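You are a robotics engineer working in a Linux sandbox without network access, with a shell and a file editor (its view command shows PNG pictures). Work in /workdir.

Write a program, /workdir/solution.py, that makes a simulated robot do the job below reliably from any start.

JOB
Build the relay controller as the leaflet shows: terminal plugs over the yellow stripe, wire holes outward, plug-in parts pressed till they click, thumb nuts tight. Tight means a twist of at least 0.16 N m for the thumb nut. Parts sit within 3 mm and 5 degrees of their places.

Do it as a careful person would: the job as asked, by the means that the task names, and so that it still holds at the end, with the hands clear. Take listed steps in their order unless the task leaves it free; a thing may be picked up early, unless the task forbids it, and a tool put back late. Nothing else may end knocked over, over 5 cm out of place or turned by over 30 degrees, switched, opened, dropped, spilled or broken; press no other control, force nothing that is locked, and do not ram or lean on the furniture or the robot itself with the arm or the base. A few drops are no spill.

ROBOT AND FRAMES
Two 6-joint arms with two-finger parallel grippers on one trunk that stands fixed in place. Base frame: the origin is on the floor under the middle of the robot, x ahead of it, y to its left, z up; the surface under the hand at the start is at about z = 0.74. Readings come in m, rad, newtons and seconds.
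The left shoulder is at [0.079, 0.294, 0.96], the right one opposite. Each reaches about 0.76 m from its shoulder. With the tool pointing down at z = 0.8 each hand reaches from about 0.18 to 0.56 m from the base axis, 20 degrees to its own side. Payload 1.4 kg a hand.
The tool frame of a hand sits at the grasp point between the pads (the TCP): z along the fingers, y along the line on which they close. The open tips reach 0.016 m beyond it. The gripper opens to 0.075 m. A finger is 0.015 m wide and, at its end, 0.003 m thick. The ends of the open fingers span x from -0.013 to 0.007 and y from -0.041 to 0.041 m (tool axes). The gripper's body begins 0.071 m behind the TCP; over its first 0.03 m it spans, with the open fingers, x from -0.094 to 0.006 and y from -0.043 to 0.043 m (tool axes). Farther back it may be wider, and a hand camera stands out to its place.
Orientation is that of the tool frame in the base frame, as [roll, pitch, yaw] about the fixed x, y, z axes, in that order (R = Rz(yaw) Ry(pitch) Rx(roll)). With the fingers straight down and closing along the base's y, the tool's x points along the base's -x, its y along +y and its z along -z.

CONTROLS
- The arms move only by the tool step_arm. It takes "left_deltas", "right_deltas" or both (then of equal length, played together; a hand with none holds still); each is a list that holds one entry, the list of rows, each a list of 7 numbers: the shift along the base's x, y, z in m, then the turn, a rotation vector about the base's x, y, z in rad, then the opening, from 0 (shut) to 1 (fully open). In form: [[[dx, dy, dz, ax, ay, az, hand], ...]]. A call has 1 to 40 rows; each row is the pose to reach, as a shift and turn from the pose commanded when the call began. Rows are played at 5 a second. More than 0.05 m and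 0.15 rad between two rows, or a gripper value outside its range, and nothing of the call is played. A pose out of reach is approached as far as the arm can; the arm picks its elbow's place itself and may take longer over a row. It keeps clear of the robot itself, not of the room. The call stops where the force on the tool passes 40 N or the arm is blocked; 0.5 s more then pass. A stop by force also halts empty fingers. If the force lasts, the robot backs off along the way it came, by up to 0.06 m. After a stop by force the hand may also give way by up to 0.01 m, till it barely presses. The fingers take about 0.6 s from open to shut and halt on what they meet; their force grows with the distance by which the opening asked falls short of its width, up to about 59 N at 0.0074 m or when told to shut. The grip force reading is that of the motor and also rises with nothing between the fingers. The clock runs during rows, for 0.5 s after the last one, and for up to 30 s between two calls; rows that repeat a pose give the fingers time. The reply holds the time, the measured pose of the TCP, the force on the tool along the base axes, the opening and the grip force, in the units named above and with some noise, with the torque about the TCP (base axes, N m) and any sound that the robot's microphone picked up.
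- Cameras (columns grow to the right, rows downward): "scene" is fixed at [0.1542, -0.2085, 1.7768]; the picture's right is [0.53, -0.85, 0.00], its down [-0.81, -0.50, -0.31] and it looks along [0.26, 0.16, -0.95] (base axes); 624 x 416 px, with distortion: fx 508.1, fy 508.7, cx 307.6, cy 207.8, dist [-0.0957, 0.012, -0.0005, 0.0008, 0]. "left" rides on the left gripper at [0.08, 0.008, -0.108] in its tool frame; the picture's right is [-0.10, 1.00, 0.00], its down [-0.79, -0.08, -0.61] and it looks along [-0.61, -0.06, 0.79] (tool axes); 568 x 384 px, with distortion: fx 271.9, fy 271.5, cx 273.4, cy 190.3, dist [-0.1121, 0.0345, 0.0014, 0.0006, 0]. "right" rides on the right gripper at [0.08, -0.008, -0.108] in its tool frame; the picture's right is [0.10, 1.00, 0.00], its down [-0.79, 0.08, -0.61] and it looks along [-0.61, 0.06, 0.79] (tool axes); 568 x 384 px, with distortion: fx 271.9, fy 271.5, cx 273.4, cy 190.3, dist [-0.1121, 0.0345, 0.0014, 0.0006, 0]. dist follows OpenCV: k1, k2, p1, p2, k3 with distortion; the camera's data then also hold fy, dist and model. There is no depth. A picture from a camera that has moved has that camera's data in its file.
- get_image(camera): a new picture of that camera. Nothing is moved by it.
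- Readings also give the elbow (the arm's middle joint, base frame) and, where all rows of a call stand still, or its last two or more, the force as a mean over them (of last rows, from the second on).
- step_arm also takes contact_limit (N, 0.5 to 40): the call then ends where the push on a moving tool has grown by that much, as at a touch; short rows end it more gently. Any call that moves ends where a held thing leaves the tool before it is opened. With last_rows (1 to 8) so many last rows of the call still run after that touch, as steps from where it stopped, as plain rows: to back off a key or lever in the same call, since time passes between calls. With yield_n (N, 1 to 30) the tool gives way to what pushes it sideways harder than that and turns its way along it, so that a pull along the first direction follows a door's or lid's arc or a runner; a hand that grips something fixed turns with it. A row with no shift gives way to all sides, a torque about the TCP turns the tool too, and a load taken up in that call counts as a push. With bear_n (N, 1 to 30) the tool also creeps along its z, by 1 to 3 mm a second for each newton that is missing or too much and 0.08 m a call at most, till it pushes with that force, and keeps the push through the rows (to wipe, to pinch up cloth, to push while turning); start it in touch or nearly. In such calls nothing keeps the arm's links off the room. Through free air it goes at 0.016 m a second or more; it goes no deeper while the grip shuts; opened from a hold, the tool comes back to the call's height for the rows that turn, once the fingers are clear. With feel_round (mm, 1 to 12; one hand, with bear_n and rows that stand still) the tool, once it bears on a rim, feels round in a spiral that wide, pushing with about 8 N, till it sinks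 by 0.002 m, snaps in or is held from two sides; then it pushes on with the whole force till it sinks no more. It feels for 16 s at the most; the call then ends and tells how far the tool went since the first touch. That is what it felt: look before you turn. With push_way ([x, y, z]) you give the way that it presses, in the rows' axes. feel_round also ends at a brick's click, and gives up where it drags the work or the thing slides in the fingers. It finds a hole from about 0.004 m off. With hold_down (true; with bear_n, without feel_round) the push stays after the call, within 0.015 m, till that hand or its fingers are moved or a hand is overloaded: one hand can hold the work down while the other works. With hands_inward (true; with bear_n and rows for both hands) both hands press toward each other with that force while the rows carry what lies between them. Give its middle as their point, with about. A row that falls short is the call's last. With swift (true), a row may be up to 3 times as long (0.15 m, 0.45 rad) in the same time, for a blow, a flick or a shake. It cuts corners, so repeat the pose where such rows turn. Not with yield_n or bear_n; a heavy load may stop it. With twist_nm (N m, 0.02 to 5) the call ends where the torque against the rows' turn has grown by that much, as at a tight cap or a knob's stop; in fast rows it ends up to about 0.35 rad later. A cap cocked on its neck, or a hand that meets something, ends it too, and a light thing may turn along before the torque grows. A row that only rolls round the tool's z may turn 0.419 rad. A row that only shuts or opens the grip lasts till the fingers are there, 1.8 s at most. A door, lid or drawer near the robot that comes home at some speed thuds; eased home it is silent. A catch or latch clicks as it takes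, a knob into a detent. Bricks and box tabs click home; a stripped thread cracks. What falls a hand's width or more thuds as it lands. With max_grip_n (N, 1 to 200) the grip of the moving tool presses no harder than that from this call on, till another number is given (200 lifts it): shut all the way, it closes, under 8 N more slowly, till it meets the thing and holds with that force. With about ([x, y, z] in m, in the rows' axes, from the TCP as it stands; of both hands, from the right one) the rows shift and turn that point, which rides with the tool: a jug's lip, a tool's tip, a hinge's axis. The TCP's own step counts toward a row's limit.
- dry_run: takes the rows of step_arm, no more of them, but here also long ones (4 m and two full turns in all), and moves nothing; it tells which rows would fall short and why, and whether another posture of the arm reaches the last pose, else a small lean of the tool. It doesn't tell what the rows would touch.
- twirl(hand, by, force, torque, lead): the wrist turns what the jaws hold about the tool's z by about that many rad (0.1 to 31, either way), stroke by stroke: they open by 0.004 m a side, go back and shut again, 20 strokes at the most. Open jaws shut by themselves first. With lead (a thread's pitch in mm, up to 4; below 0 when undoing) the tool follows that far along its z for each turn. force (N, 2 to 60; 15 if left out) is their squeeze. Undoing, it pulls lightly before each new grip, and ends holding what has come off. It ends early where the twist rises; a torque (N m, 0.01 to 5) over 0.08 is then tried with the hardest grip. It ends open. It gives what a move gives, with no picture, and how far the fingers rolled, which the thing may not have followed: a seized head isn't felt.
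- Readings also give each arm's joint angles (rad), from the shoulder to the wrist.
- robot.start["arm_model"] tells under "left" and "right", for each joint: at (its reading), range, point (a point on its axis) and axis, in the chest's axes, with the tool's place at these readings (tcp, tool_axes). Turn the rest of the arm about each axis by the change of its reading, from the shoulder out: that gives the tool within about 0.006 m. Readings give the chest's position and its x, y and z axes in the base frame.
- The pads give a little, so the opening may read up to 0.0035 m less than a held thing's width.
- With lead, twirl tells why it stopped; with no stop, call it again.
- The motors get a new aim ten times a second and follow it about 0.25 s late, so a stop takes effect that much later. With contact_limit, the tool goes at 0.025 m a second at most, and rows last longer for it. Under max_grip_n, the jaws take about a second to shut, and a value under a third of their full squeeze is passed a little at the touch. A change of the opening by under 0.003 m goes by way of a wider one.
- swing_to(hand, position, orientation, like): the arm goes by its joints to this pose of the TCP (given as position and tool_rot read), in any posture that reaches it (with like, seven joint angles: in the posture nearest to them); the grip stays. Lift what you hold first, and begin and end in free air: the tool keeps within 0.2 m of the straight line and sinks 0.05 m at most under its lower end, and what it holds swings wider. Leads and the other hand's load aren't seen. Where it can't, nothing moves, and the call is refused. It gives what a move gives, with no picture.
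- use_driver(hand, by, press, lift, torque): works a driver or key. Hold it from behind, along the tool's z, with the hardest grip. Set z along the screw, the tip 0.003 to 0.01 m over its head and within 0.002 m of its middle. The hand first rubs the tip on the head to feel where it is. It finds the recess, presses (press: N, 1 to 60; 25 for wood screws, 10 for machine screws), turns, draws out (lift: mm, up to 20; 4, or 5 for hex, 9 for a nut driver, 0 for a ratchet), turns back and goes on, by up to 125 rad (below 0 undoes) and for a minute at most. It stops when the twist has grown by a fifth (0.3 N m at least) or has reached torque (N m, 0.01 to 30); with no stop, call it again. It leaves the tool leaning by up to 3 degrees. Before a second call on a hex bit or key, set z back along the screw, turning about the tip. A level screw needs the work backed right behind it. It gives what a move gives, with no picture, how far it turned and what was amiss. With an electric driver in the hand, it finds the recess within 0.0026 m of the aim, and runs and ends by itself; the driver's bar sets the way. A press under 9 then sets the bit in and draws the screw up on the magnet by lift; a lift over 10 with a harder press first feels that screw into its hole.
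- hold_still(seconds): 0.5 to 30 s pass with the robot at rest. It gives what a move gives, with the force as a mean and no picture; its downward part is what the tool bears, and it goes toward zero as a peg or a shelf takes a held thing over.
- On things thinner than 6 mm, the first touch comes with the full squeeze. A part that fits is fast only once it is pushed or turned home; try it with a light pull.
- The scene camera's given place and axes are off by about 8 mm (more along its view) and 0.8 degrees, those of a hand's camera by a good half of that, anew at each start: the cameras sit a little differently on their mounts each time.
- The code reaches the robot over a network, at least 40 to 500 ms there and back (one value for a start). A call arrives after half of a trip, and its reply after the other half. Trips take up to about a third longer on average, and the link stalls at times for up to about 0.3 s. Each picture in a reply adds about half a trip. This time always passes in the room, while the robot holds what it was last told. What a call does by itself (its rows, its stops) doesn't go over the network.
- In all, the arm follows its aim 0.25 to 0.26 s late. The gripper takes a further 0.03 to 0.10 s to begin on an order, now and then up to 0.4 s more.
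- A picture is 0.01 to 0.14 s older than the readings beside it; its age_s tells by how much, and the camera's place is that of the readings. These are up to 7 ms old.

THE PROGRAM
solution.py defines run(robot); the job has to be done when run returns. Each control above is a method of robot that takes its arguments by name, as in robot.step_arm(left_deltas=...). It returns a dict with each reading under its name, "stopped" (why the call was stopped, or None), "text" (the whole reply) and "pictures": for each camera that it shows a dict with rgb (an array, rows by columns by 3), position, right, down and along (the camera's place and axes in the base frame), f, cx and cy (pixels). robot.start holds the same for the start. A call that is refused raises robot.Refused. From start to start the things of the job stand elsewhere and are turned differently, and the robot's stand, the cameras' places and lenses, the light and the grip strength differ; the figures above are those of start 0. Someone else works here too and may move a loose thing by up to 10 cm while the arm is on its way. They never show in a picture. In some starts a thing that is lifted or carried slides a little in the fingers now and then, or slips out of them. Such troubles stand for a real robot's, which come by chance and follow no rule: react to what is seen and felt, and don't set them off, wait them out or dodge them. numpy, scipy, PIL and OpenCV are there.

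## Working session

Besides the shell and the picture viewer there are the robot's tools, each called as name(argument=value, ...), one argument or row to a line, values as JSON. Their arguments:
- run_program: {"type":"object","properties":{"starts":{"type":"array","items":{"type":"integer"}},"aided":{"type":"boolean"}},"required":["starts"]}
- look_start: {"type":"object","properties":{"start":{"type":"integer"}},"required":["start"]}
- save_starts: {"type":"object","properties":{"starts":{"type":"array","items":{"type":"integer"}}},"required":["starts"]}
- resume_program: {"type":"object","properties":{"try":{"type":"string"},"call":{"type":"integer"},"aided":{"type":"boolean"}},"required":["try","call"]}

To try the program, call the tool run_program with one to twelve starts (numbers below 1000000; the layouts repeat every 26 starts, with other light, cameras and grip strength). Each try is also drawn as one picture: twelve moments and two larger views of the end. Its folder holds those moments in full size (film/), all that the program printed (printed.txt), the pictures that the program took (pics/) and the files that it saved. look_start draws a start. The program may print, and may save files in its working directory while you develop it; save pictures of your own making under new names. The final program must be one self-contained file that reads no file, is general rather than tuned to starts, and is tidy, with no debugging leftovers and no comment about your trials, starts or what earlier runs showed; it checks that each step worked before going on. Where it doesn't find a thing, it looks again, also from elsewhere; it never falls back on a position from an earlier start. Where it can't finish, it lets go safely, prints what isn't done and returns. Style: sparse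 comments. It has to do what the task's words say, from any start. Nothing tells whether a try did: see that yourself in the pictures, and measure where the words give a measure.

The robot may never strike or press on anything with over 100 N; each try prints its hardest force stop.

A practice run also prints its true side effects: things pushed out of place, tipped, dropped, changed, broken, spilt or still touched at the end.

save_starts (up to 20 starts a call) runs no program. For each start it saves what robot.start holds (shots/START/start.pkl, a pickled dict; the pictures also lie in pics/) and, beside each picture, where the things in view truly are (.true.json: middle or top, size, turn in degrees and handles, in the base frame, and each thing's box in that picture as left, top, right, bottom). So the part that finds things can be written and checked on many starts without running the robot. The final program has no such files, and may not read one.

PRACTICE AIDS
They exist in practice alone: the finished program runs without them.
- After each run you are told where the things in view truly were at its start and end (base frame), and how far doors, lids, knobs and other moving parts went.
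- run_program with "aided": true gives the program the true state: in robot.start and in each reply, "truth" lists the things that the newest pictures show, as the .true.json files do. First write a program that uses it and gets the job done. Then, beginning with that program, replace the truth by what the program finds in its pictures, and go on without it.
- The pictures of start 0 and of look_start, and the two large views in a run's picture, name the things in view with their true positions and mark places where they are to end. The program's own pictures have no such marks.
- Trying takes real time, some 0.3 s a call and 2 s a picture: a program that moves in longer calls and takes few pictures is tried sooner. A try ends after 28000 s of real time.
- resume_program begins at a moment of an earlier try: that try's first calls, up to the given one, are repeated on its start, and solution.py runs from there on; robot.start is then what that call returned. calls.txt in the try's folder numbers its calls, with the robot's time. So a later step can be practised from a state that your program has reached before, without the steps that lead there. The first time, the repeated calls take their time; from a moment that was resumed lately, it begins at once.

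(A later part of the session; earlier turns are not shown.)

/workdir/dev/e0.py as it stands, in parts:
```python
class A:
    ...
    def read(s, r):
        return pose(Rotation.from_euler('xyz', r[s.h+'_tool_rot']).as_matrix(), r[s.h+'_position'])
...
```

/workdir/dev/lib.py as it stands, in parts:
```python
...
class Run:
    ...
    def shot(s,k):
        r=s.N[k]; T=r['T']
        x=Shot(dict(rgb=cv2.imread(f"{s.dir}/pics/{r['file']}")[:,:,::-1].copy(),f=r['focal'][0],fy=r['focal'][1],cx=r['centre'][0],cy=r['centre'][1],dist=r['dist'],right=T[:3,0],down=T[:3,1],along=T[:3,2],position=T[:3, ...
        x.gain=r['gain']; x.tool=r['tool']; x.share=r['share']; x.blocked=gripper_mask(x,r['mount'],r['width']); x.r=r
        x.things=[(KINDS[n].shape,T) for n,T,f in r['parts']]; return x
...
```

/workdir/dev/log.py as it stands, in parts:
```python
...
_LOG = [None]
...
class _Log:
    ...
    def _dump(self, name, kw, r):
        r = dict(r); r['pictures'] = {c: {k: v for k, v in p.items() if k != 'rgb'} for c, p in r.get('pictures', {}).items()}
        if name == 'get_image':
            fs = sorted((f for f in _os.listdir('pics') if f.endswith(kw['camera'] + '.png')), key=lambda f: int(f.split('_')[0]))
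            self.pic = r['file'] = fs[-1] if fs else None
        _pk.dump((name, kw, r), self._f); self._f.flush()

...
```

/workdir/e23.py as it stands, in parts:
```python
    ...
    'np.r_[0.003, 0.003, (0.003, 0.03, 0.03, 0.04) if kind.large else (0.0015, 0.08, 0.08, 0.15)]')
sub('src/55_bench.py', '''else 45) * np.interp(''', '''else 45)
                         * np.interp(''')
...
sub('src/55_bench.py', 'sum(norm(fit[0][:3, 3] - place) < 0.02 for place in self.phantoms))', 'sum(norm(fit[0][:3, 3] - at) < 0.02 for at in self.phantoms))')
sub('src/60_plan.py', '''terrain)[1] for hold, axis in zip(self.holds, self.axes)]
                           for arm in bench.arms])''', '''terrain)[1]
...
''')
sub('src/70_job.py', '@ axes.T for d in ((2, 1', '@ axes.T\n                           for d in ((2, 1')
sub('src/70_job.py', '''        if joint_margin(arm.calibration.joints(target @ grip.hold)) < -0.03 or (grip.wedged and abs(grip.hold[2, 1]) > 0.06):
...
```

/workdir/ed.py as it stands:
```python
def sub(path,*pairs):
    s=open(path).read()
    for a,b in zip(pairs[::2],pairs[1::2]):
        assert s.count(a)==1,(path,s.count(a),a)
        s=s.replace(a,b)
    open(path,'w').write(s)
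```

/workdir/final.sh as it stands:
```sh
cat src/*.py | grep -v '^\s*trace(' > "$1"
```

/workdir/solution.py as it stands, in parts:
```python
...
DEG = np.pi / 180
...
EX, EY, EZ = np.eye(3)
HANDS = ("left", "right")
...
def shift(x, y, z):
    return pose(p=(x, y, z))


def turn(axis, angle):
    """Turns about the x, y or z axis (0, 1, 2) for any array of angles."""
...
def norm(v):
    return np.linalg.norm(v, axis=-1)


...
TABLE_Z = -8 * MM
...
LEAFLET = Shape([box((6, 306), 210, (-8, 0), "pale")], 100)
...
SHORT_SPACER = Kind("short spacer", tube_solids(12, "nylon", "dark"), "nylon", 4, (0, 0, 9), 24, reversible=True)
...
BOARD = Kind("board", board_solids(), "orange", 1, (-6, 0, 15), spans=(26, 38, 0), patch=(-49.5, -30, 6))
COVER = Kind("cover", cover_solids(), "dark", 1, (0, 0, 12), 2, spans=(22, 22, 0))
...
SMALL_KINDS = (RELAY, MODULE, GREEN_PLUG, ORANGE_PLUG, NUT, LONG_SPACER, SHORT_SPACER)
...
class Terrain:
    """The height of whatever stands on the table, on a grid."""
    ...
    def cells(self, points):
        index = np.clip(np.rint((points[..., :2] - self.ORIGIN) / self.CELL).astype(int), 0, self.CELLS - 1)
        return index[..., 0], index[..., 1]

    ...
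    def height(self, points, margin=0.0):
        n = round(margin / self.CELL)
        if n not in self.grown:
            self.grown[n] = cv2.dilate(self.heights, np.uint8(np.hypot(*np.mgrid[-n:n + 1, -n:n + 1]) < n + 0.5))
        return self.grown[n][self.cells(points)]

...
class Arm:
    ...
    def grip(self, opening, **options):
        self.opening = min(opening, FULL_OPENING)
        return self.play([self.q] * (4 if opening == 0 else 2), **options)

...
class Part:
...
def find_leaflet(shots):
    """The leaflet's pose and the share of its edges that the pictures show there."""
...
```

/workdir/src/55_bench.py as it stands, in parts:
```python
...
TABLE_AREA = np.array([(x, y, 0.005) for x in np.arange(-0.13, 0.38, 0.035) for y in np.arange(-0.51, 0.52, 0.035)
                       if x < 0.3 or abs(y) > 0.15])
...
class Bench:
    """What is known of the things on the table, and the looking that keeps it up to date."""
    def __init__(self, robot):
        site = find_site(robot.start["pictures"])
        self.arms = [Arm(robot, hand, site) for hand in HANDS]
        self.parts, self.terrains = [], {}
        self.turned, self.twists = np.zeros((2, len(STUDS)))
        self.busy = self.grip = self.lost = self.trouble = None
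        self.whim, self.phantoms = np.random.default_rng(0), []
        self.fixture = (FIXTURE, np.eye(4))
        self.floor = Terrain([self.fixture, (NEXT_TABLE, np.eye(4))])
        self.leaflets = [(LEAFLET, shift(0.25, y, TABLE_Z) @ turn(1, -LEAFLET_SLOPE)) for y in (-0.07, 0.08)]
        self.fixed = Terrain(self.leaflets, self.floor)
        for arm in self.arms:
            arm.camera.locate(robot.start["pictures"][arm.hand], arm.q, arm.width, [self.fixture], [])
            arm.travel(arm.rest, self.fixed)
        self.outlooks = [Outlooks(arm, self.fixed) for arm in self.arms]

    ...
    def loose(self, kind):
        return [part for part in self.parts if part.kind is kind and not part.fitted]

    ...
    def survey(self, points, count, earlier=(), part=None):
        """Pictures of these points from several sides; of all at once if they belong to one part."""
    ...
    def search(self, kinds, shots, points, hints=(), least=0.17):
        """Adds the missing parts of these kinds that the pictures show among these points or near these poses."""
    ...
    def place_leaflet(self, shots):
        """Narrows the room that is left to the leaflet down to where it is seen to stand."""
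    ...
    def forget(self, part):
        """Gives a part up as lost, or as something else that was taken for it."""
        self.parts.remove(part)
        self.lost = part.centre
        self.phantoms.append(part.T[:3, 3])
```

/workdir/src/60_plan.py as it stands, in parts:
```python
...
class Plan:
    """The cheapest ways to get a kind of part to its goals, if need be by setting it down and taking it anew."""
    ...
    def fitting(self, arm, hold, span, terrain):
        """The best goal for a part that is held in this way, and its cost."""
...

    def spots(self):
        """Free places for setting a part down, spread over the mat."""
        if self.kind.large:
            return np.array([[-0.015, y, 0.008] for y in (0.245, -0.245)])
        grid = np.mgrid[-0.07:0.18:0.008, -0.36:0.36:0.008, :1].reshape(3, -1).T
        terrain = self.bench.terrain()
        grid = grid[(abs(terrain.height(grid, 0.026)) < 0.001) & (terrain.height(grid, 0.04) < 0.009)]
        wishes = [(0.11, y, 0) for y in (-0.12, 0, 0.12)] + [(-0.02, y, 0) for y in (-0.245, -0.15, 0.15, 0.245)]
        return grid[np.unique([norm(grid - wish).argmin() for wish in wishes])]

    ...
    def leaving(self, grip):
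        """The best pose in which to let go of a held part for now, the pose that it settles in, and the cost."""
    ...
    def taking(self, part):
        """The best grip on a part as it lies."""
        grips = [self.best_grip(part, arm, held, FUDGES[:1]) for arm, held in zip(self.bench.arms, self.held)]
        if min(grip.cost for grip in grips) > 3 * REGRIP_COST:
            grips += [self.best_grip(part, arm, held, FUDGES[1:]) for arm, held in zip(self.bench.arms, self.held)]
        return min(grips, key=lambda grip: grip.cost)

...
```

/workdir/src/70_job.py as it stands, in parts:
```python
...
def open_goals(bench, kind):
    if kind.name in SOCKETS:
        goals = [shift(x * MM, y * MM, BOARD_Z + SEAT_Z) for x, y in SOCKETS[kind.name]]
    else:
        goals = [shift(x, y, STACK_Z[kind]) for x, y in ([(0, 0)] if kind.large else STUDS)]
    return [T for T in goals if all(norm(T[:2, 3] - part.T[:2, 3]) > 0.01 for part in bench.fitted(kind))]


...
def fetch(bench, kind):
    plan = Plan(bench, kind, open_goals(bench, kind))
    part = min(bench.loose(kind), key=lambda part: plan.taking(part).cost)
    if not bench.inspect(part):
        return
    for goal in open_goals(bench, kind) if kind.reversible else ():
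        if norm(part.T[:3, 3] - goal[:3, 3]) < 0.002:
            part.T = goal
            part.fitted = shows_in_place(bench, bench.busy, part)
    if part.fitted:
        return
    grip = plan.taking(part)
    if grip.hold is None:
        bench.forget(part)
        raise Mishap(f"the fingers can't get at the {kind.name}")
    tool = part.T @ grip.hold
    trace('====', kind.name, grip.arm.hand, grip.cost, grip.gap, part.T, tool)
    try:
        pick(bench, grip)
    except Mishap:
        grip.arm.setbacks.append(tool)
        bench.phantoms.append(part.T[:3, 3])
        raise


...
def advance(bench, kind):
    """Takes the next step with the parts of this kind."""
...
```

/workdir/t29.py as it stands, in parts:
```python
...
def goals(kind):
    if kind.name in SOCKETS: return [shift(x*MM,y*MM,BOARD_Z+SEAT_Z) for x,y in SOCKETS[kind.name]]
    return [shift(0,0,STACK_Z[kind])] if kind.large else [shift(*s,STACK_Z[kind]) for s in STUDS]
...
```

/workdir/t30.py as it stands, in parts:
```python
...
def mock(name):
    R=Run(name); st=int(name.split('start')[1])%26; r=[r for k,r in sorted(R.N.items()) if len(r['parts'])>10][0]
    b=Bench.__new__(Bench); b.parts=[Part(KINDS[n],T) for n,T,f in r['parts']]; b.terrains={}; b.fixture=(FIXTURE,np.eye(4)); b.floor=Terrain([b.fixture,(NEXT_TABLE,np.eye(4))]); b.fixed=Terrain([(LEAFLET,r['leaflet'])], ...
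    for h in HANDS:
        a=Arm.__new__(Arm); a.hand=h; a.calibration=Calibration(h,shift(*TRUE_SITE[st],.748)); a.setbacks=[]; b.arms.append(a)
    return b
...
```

```bash
cd /workdir; python3 - <<'E'
from ed import sub
sub('src/60_plan.py','''    def spots(self):
        """Free places for setting a part down, spread over the mat."""
        if self.kind.large:
            return np.array([[-0.015, y, 0.008] for y in (0.245, -0.245)])
''','''    def clearing(self, near):
        """The roomiest place for a large part on the side of this point."""
        floor, terrain = self.bench.floor, self.bench.terrain(*self.bench.loose(self.kind)[:1])
        room = ndimage.distance_transform_edt(terrain.heights < np.minimum(floor.heights, 0.008) + 0.001) * floor.CELL
        grid = np.mgrid[-0.02:0.22:0.008, 0.24:0.47:0.008, :1].reshape(3, -1).T * (1, np.sign(near[1]), 1)
        spot = grid[np.argmax(np.minimum(room[floor.cells(grid)], 0.12) - 0.1 * norm(grid - near))]
        beneath = spot + np.mgrid[-0.11:0.11:0.004, -0.11:0.11:0.004, :1].reshape(3, -1).T
        return spot + min(floor.height(beneath).max(), 0.008) * EZ

    def spots(self):
        """Free places for setting a part down, spread over the mat."""
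        if self.kind.large:
            rails = [np.array([-0.015, y, 0.008]) for y in (0.245, -0.245)]
            return rails + [self.clearing(near) for near in rails if self.kind in self.bench.awkward]
''')
sub('src/55_bench.py','''        self.whim, self.phantoms = np.random.default_rng(0), []''','''        self.whim, self.phantoms, self.awkward = np.random.default_rng(0), [], set()''')
sub('src/70_job.py','''    if grip.hold is None:
        bench.forget(part)
''','''    if grip.hold is None:
        bench.awkward.add(kind)
        bench.forget(part)
''')
import glob,os
ks=sorted(int(os.path.basename(f).split('_')[0]) for f in glob.glob('runs/032_start2026/pics/*.png')); ks=[k for k in ks if k]
g=[l.split()[0] for l in open('runs/032_start2026/calls.txt') if 'get_image' in l]; print(len(ks),len(g),'call for 258:',g[ks.index(258)])
E
cat > dev/x_res.py <<'E'


def build(bench):
    bench.parts = [p for p in bench.parts if p.kind is not SHORT_SPACER]
    for goal in open_goals(bench, SHORT_SPACER):
        bench.parts.append(Part(SHORT_SPACER, goal))
        bench.parts[-1].T, bench.parts[-1].fitted = goal, True
    for _ in range(12):
        if open_goals(bench, BOARD) and _tm.time() - _LOG[0].t0 < 400:
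            advance(bench, BOARD)


def _stock(self):
    shots = self.survey(TABLE_AREA, 16)
    self.place_leaflet(shots)
    self.search((BOARD, COVER, *SMALL_KINDS), shots, TABLE_AREA)


Bench.take_stock = _stock
_run2 = run


def run(robot):
    rows = [[[0, 0, 0, 0, 0, 0, 1]] * 4]
    start = dict(robot.start)
    start.update(robot.step_arm(left_deltas=rows, right_deltas=rows))
    start["pictures"] = {c: robot.get_image(camera=c)["pictures"][c] for c in ("scene", *HANDS)}
    robot.start = start
    _run2(robot)
E
cat > t71.py <<'E'
import sys; _a=sys.argv[1:]; sys.argv=sys.argv[:1]
exec(open('t30.py').read().split("if __name__")[0])
b=mock('015_start24'); R=Run('015_start24'); b.awkward={BOARD}
T,share=find_leaflet([R.shot(k) for k in sorted(R.N)[:16]]); b.fixed=Terrain([(LEAFLET,T)],b.floor)
p=b.loose(BOARD)[0]; p.T=shift(.169,.467,TABLE_Z+.003)@turn(2,246*DEG)
for it in range(3):
    plan=Plan(b,BOARD,goals(BOARD)); g=plan.taking(p); print(np.round(plan.spots(),3).tolist(),len(plan.rests),g.cost)
    b.parts.remove(p); plan=Plan(b,BOARD,goals(BOARD)); goal,c=plan.fitting(g.arm,g.hold,g.span,b.terrain()); T,rest,c2=plan.leaving(g); print(c,c2,fmt(T))
    if goal is not None and c<=c2: break
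    p.T=rest; b.parts.append(p)
E
timeout 60 python3 t71.py; sed -n 30,80p dev/log.py; cat src/*.py dev/log.py dev/x_res.py > solution.py; python3 -c "import solution"
```

```text
167 167 call for 258: 223
[[-0.015, 0.245, 0.008], [-0.015, -0.245, 0.008], [-0.004, 0.36, 0.008], [0.196, -0.464, 0.0]] 48 5.182970702004946
inf 5.031280632723969 <-4.0 360.0 7.8 | 0.0 0.0 150.0>
[[-0.015, 0.245, 0.008], [-0.015, -0.245, 0.008], [-0.004, 0.36, 0.008], [0.196, -0.464, 0.0]] 48 0.9479591342767058
0.7415137482231807 5.15932161237721 <-4.0 360.0 7.8 | 0.0 0.0 150.0>

    def _dump(self, name, kw, r):
        r = dict(r); r['pictures'] = {c: {k: v for k, v in p.items() if k != 'rgb'} for c, p in r.get('pictures', {}).items()}
        if name == 'get_image':
            fs = sorted((f for f in _os.listdir('pics') if f.endswith(kw['camera'] + '.png')), key=lambda f: int(f.split('_')[0]))
            self.pic = r['file'] = fs[-1] if fs else None
        _pk.dump((name, kw, r), self._f); self._f.flush()

    def note(self, tag, data):
        _pk.dump(('note', tag, data), self._f); self._f.flush()

    def __getattr__(self, name):
        fn = getattr(self._r, name)

        def call(**kw):
            if self.n > 1500 or _tm.time() - self.t0 > 5400: raise RuntimeError('cutoff')
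            t = _tm.time(); r = fn(**kw); self.wall += _tm.time() - t; self.n += 1; self.last = r; self.time = r.get('time', self.time)
            self._dump(name, kw, r)
            return r
        return call


_look = Bench.look


def _look2(self, arm, held=()):
    s = _look(self, arm, held)
    _LOG[0].note('shot', dict(file=_LOG[0].pic, hand=arm.hand, T=s.T, tool=s.tool, gain=s.gain, share=s.share, focal=s.focal, centre=s.centre, dist=s.dist,
                              mount=arm.camera.mount, width=arm.width, q=arm.q, trim=arm.trim, held=[T for _, T in held], leaflet=self.leaflets[0][1],
                              parts=[(p.kind.name, p.T, p.fitted) for p in self.parts]))
    return s


Bench.look = _look2
_run = run


def run(robot):
    import warnings; warnings.filterwarnings('ignore', message='Gimbal')
    r = _LOG[0] = _Log(robot)
    try:
        _run(r)
    except Exception:
        trace(_tb.format_exc()); print(_tb.format_exc()[-60:])
    finally:
        print('wall %.0f calls %.0f cpu %.0f' % (_tm.time() - r.t0, r.wall, _tm.process_time()))
```

```bash
cd /workdir; python3 - <<'E'
from ed import sub
sub('dev/x_res.py','''    robot.start = start
    _run2(robot)
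''','''
    class Proxy:
        def __getattr__(self, name):
            return getattr(robot, name)

    proxy = Proxy()
    proxy.start = start
    _run2(proxy)
''')
E
cat src/*.py dev/log.py dev/x_res.py | sed 's/self.t0 > 5400/self.t0 > 450/' > solution.py; python3 -c "import solution"
```

```text
(no output)
```

resume_program(
  try="032_start2026",
  call=223,
)

```text
start 2026: the program ran to its end; ended at 561 s after 156 calls; force stops 0; side effects: none; picture: runs/033_start2026/film.png
truly, at the start (base frame, m): short spacer middle [0.456, -0.474, 0.754], turned -115.0 degrees; long spacer middle [0.569, 0.045, 0.759], turned -28.0 degrees; short spacer middle [0.511, -0.022, 0.754], turned -47.0 degrees; long spacer middle [0.585, -0.423, 0.759], turned -162.0 degrees; short spacer middle [0.515, -0.278, 0.754], turned 15.0 degrees; long spacer middle [0.478, -0.257, 0.767], turned 109.0 degrees; short spacer middle [0.522, -0.318, 0.754], turned 13.0 degrees; long spacer middle [0.576, -0.171, 0.759], turned 113.0 degrees; main board middle [0.447, 0.301, 0.76], turned -178.0 degrees; clear cover middle [0.332, -0.35, 0.767], turned -90.0 degrees; plug-in relay middle [0.573, -0.012, 0.75], turned 49.0 degrees; plug-in relay middle [0.317, 0.121, 0.763], turned 128.0 degrees; plug-in relay middle [0.46, -0.08, 0.763], turned 147.0 degrees; green terminal plug middle [0.394, 0.131, 0.758], turned -129.0 degrees; orange terminal plug middle [0.546, 0.204, 0.758], turned 171.0 degrees; processor module middle [0.524, 0.064, 0.757], turned 160.0 degrees
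truly, at the end (base frame, m): short spacer middle [0.399, -0.185, 0.759], turned -61.0 degrees; long spacer middle [0.569, 0.045, 0.759], turned -28.0 degrees; long spacer middle [0.585, -0.423, 0.759], turned -162.0 degrees; short spacer middle [0.294, -0.186, 0.759], turned 157.0 degrees; long spacer middle [0.478, -0.257, 0.767], turned 109.0 degrees; short spacer middle [0.294, -0.025, 0.759], turned 174.0 degrees; long spacer middle [0.576, -0.171, 0.759], turned 113.0 degrees; main board middle [0.346, -0.106, 0.778], turned -90.0 degrees; clear cover middle [0.332, -0.35, 0.767], turned -90.0 degrees; plug-in relay middle [0.573, -0.012, 0.75], turned 49.0 degrees; plug-in relay middle [0.317, 0.121, 0.763], turned 128.0 degrees; plug-in relay middle [0.46, -0.08, 0.763], turned 147.0 degrees; green terminal plug middle [0.394, 0.131, 0.758], turned -129.0 degrees; orange terminal plug middle [0.546, 0.204, 0.758], turned 171.0 degrees; processor module middle [0.524, 0.064, 0.757], turned 160.0 degrees; thumb nut middle [0.514, -0.085, 0.755], turned -51.0 degrees
Not done: 3 x relay, 1 x orange plug, 1 x green plug, 1 x processor module, 4 x long spacer, 1 x cover, 4 x thumb nut (last trouble: the left arm was held up: stopped in row 8 (left hand): the held thing left the tool; the commanded pose is now the measured one)
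wall 201 calls 173 cpu 29
```

```bash
cd /workdir; sh final.sh solution.py; python3 unused.py solution.py; d=$(ls -d runs/03* | tail -1); echo $d; grep -v "track\|miss \|down" $d/trace.txt | cut -c1-170 | head -50; python3 t55.py '032*' 0 4 v/a.png
```

```text
unused top run
unused arg edges eye
undefined []
lines 2303 longest 120
runs/033_start2026
  56  405.6 322 leaflet <283.1 95.5 -8.0 | -0.0 -60.0 -4.8> 0.636
  56  405.6 322 stock 18
  65  437.6 332 inspect board 2 0.785 1.204 <168.2 466.1 -4.4 | -0.0 -4.1 -114.3>
  65  437.6 332 ==== board left 11.015 0.011 <168.2 466.1 -4.4 | -0.0 -4.1 -114.3> <169.4 474.0 19.3 | 174.2 2.9 -48.6>
  73  448.4 337 gripped 27.600 26.000
  74  448.4 342 sense 0.441 True [5.6 0.2 -1.2 -0.2 -1.6 0.2] <170.1 464.3 -4.3 | 0.2 -5.2 -136.7>
  74  448.4 342 goal None inf None inf
  84  461.8 352 inspect board 2 1.017 1.397 <170.7 464.7 -3.9 | 1.8 -1.7 -137.0>
  84  461.8 352 ==== board left 2.952 0.011 <170.7 464.7 -3.9 | 1.8 -1.7 -137.0> <176.7 468.2 19.7 | 175.5 12.5 -59.7>
  94  479.1 357 gripped 27.600 26.000
  95  479.1 364 sense 0.430 True [-2.2 -0.1 -0.5 -0.1 -1.5 -1.3] <169.6 466.7 -3.7 | 0.8 -4.1 -146.9>
  95  479.1 364 goal <0.0 0.0 17.0 | 0.0 0.0 0.0> 0.822 None inf
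  97  482.5 364 CUT stopped in row 8 (left hand): the held thing left the tool; the commanded pose is now the measured one .0, 0.0001, 0.9599] chest axes: [[1.0, -0.0001,
  97  482.5 364 MISHAP the left arm was held up: stopped in row 8 (left hand): the held thing left the tool; the commanded pose is now the measured one
 111  497.5 381 sought board [0.2 0.4 0.1] 4 <163.2 466.6 -4.1 | 1.9 -1.3 -148.4>
 117  505.9 387 inspect board 2 0.978 1.356 <163.3 467.1 -4.4 | 1.9 -1.3 -148.4>
 117  505.9 387 ==== board left 3.641 0.011 <163.3 467.1 -4.4 | 1.9 -1.3 -148.4> <169.3 469.9 19.3 | 178.7 8.1 -58.6>
 128  520.1 392 gripped 27.600 26.000
 129  520.1 399 sense 0.000 True [-0.1 0.1 -0.3 -0.2 0.2 -0.5] <162.2 464.9 -4.3 | 2.1 -1.5 -148.2>
 129  520.1 399 goal <0.0 0.0 17.0 | 0.0 0.0 0.0> 3.061 None inf
 132  528.0 403 sense 0.790 False [0.1 -0.0 -0.1 -0.0 0.0 -0.0] <-2.9 2.7 77.5 | 0.8 0.5 0.1>
 134  531.3 405 sense 0.799 False [-0.0 0.0 -0.0 0.0 -0.2 0.0] <-1.6 -1.1 66.9 | 0.1 0.2 0.0>
 134  531.3 405 over [-1.6 -1.1 -0.1 0.1 0.2 0.0]
 135  534.1 405 dive 0 [0.0 0.0] [0.0 0.0] [-0.2 2.2 -11.5]
 136  535.7 405 lowered [-2.1 1.4 13.5 0.6 0.3 -0.1]
 137  537.1 405 lowered [0.3 1.6 -0.9 0.2 0.3 0.2]
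 138  537.1 409 sense 0.675 False [-0.0 -0.0 -0.1 -0.0 -0.0 0.0] <-0.7 -0.7 16.4 | 0.2 0.0 0.1>
 150  557.1 422 end 2
```

View /workdir/v/a.png

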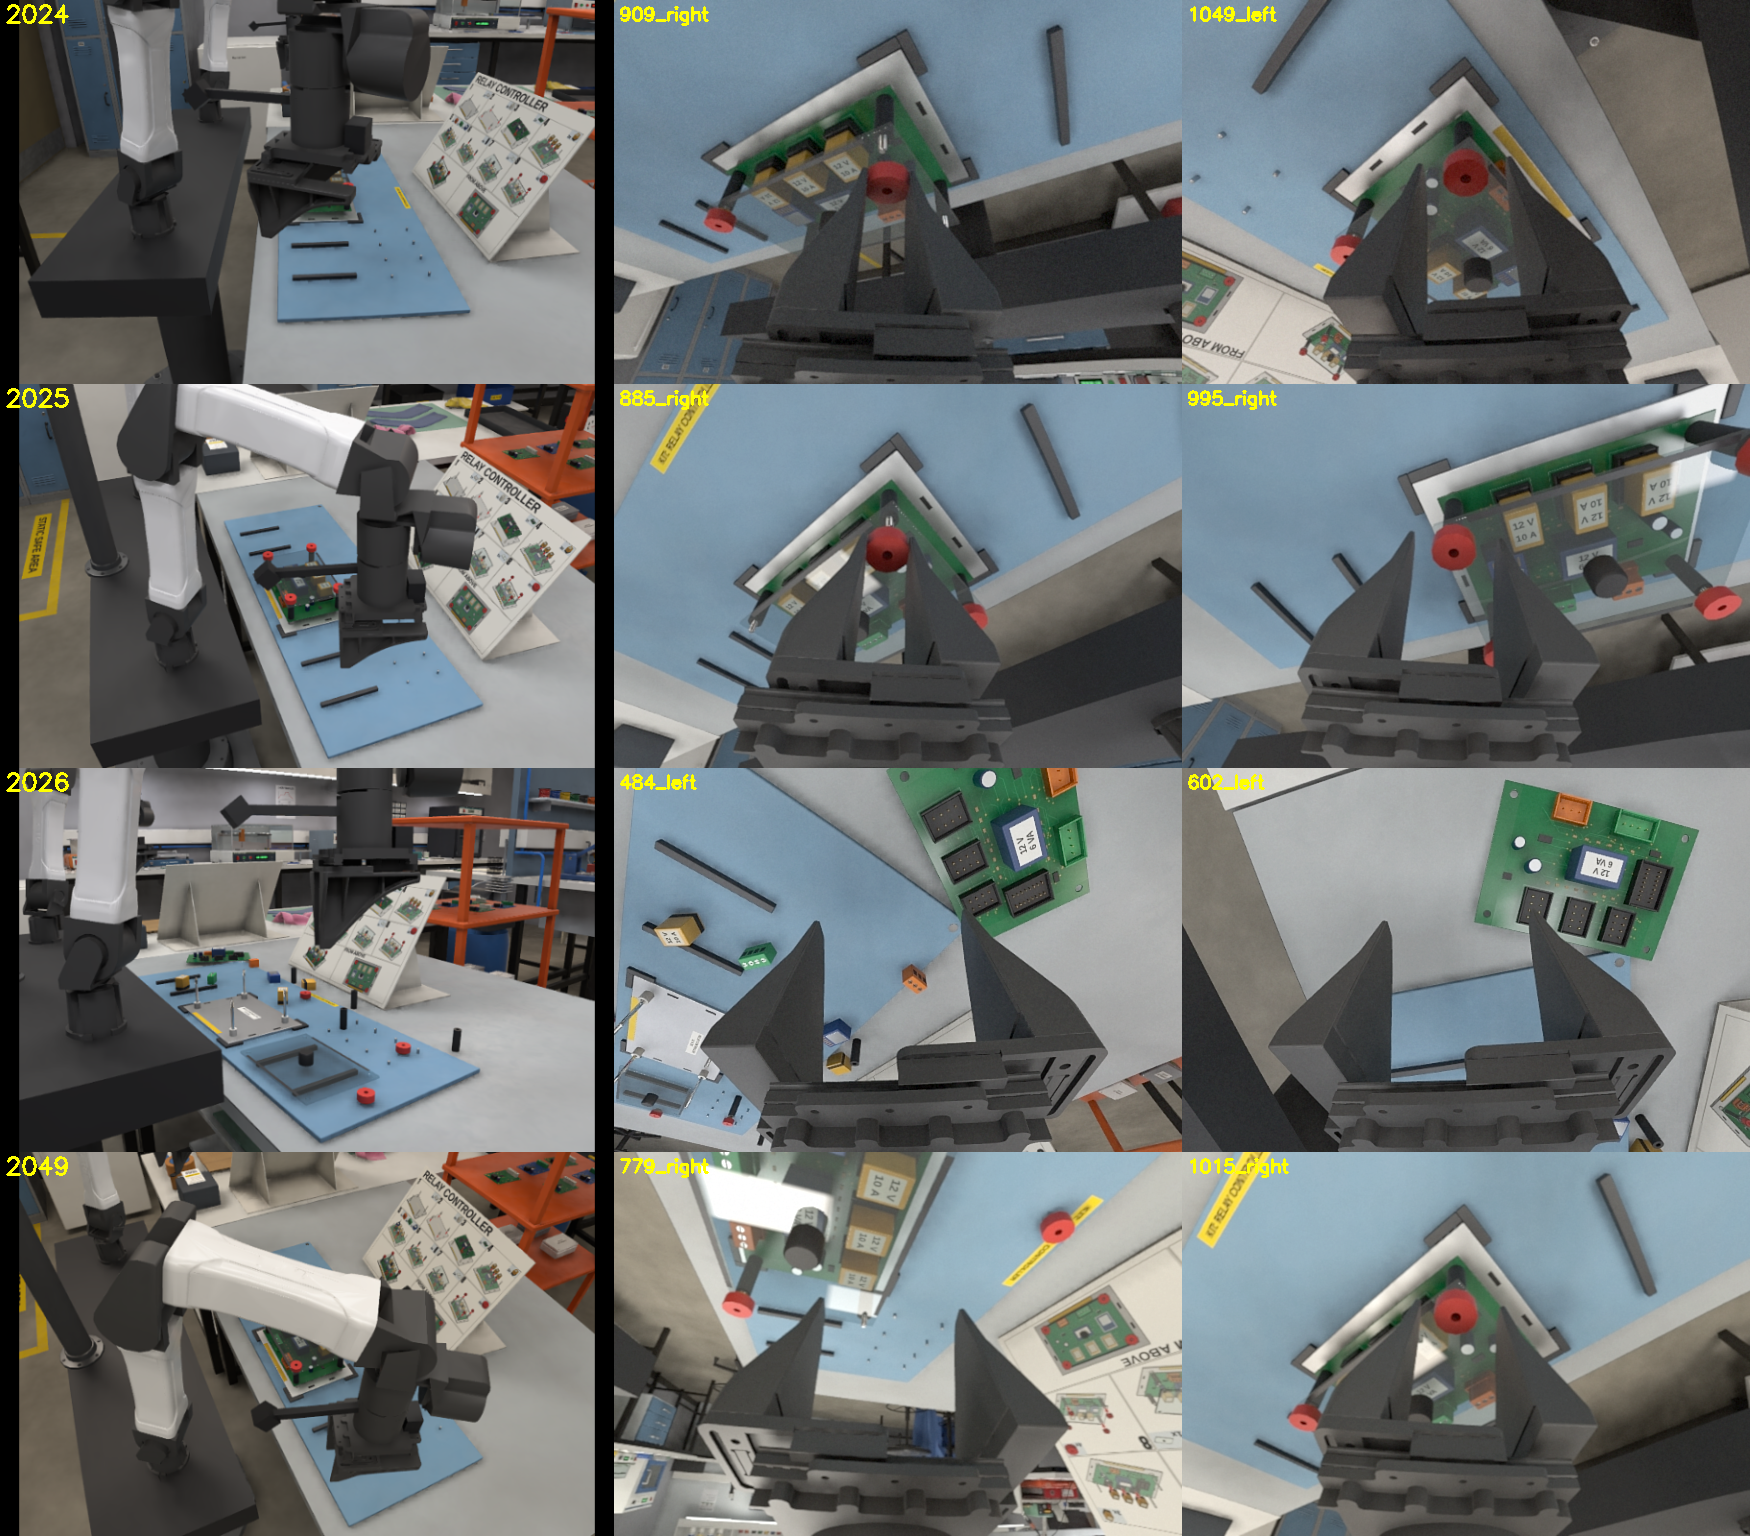

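```bash
cd /workdir; cp solution.py bak/final_034.py; cat src/*.py dev/log.py dev/x_res.py | sed 's/self.t0 > 5400/self.t0 > 330/; s/^    bench.parts = \[p for p in bench.parts if p.kind is not SHORT_SPACER\]/    bench.awkward.add(BOARD)\n&/' > solution.py; python3 -c "import solution"; grep -c "awkward.add" solution.py
```

```text
2
```

resume_program(
  try="032_start2026",
  call=223,
)

```text
start 2026: the program ran to its end; ended at 519 s after 126 calls; force stops 0; side effects: none; picture: runs/034_start2026/film.png
truly, at the start (base frame, m): short spacer middle [0.456, -0.474, 0.754], turned -115.0 degrees; long spacer middle [0.569, 0.045, 0.759], turned -28.0 degrees; short spacer middle [0.511, -0.022, 0.754], turned -47.0 degrees; long spacer middle [0.585, -0.423, 0.759], turned -162.0 degrees; short spacer middle [0.515, -0.278, 0.754], turned 15.0 degrees; long spacer middle [0.478, -0.257, 0.767], turned 109.0 degrees; short spacer middle [0.522, -0.318, 0.754], turned 13.0 degrees; long spacer middle [0.576, -0.171, 0.759], turned 113.0 degrees; main board middle [0.447, 0.301, 0.76], turned -178.0 degrees; clear cover middle [0.332, -0.35, 0.767], turned -90.0 degrees; plug-in relay middle [0.573, -0.012, 0.75], turned 49.0 degrees; plug-in relay middle [0.317, 0.121, 0.763], turned 128.0 degrees; plug-in relay middle [0.46, -0.08, 0.763], turned 147.0 degrees; green terminal plug middle [0.394, 0.131, 0.758], turned -129.0 degrees; orange terminal plug middle [0.546, 0.204, 0.758], turned 171.0 degrees; processor module middle [0.524, 0.064, 0.757], turned 160.0 degrees
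truly, at the end (base frame, m): short spacer middle [0.399, -0.185, 0.759], turned -61.0 degrees; long spacer middle [0.569, 0.045, 0.759], turned -28.0 degrees; long spacer middle [0.585, -0.423, 0.759], turned -162.0 degrees; short spacer middle [0.294, -0.186, 0.759], turned 157.0 degrees; long spacer middle [0.478, -0.257, 0.767], turned 109.0 degrees; long spacer middle [0.576, -0.171, 0.759], turned 113.0 degrees; main board middle [0.346, -0.106, 0.778], turned -90.0 degrees; clear cover middle [0.332, -0.35, 0.767], turned -90.0 degrees; plug-in relay middle [0.573, -0.012, 0.75], turned 49.0 degrees; plug-in relay middle [0.317, 0.121, 0.763], turned 128.0 degrees; plug-in relay middle [0.46, -0.08, 0.763], turned 147.0 degrees; green terminal plug middle [0.394, 0.131, 0.758], turned -129.0 degrees; orange terminal plug middle [0.546, 0.204, 0.758], turned 171.0 degrees; processor module middle [0.524, 0.064, 0.757], turned 160.0 degrees; thumb nut middle [0.514, -0.085, 0.755], turned -51.0 degrees; thumb nut middle [0.238, -0.141, 0.747], turned 167.0 degrees
Not done: 3 x relay, 1 x orange plug, 1 x green plug, 1 x processor module, 4 x long spacer, 1 x cover, 4 x thumb nut (last trouble: None)
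wall 148 calls 122 cpu 27
```

```bash
cd /workdir; cp bak/final_034.py solution.py; python3 unused.py solution.py; python3 -c "import solution"; d=$(ls -d runs/03* | tail -1); echo $d; grep -v "track\|miss \|down" $d/trace.txt | cut -c1-170 | head -40; diff bak/final_032.py solution.py; grep -n "open(\|pickle\|truth\|[^.]trace(" solution.py; grep -n "^import\|^from" solution.py
```

```text
unused top run
unused arg edges eye
undefined []
lines 2303 longest 120
runs/034_start2026
  56  403.9 323 leaflet <283.0 95.8 -8.0 | 0.0 -60.0 -4.8> 0.657
  56  403.9 323 stock 16
  65  433.9 333 inspect board 2 0.722 1.252 <168.3 466.1 -4.8 | 0.1 -4.4 -114.1>
  65  433.9 333 ==== board left 5.299 0.011 <168.3 466.1 -4.8 | 0.1 -4.4 -114.1> <171.2 472.6 18.7 | -179.9 0.6 -114.1>
  73  445.8 338 gripped 39.600 38.000
  74  445.8 342 sense 0.081 True [0.8 0.1 -0.1 0.1 -0.2 -0.5] <166.1 465.5 -4.6 | -0.0 -4.2 -113.7>
  74  445.8 342 goal None inf <-12.0 360.0 7.8 | -0.0 -0.0 150.0> 5.113
  77  450.8 346 sense 0.683 False [-0.9 -0.1 3.4 -0.1 -3.6 0.1] <-11.6 357.6 23.2 | 0.1 3.5 149.9>
  78  453.2 346 set [-2.1 -2.4 -0.6 -0.4 0.3 -0.0]
  87  462.8 356 inspect board 2 0.925 1.321 <-13.6 355.5 2.5 | 4.3 2.5 150.0>
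  87  462.8 356 ==== board left 0.964 0.011 <-13.6 355.5 2.5 | 4.3 2.5 150.0> <-9.6 352.5 26.6 | -177.5 10.7 -119.5>
  98  479.1 361 gripped 27.600 26.000
  99  479.1 369 sense 0.756 True [-1.1 -0.2 -0.2 0.3 0.1 0.0] <-14.8 356.7 2.5 | 4.4 2.5 149.7>
  99  479.1 369 goal <0.0 0.0 17.0 | 0.0 0.0 0.0> 0.738 <-12.0 360.0 7.8 | -0.0 -0.0 30.0> 5.205
 102  485.8 372 sense 0.764 False [-0.0 0.1 0.1 0.1 -0.1 -0.0] <-2.3 1.6 78.7 | 0.7 0.8 -0.1>
 104  489.0 374 sense 0.790 False [-0.1 0.0 -0.0 -0.0 -0.2 0.0] <-1.0 -0.3 68.0 | 0.4 0.4 -0.0>
 104  489.0 374 over [-1.0 -0.3 1.0 0.4 0.4 -0.0]
 105  492.0 374 dive 0 [0.0 0.0] [0.0 0.0] [1.5 2.8 -14.3]
 106  493.3 374 lowered [-1.2 1.2 12.8 0.3 0.1 -0.1]
 107  494.8 374 lowered [0.6 0.6 -1.9 0.0 0.4 0.2]
 108  494.8 378 sense 0.706 False [-0.0 -0.0 -0.0 0.0 0.0 0.0] <-0.7 -0.6 16.5 | -0.0 0.1 0.1>
 120  515.7 391 end 2
1457c1457
<         self.whim, self.phantoms = np.random.default_rng(0), []
---
>         self.whim, self.phantoms, self.awkward = np.random.default_rng(0), [], set()
1720a1721,1729
>     def clearing(self, near):
>         """The roomiest place for a large part on the side of this point."""
>         floor, terrain = self.bench.floor, self.bench.terrain(*self.bench.loose(self.kind)[:1])
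>         room = ndimage.distance_transform_edt(terrain.heights < np.minimum(floor.heights, 0.008) + 0.001) * floor.CELL
>         grid = np.mgrid[-0.02:0.22:0.008, 0.24:0.47:0.008, :1].reshape(3, -1).T * (1, np.sign(near[1]), 1)
>         spot = grid[np.argmax(np.minimum(room[floor.cells(grid)], 0.12) - 0.1 * norm(grid - near))]
>         beneath = spot + np.mgrid[-0.11:0.11:0.004, -0.11:0.11:0.004, :1].reshape(3, -1).T
>         return spot + min(floor.height(beneath).max(), 0.008) * EZ
> 
1724c1733,1734
<             return np.array([[-0.015, y, 0.008] for y in (0.245, -0.245)])
---
>             rails = [np.array([-0.015, y, 0.008]) for y in (0.245, -0.245)]
>             return rails + [self.clearing(near) for near in rails if self.kind in self.bench.awkward]
2191a2202
>         bench.awkward.add(kind)
2:import copy
3:import itertools
4:import re
6:import cv2
7:import numpy as np
8:from scipy import ndimage
9:from scipy.spatial.transform import Rotation
```

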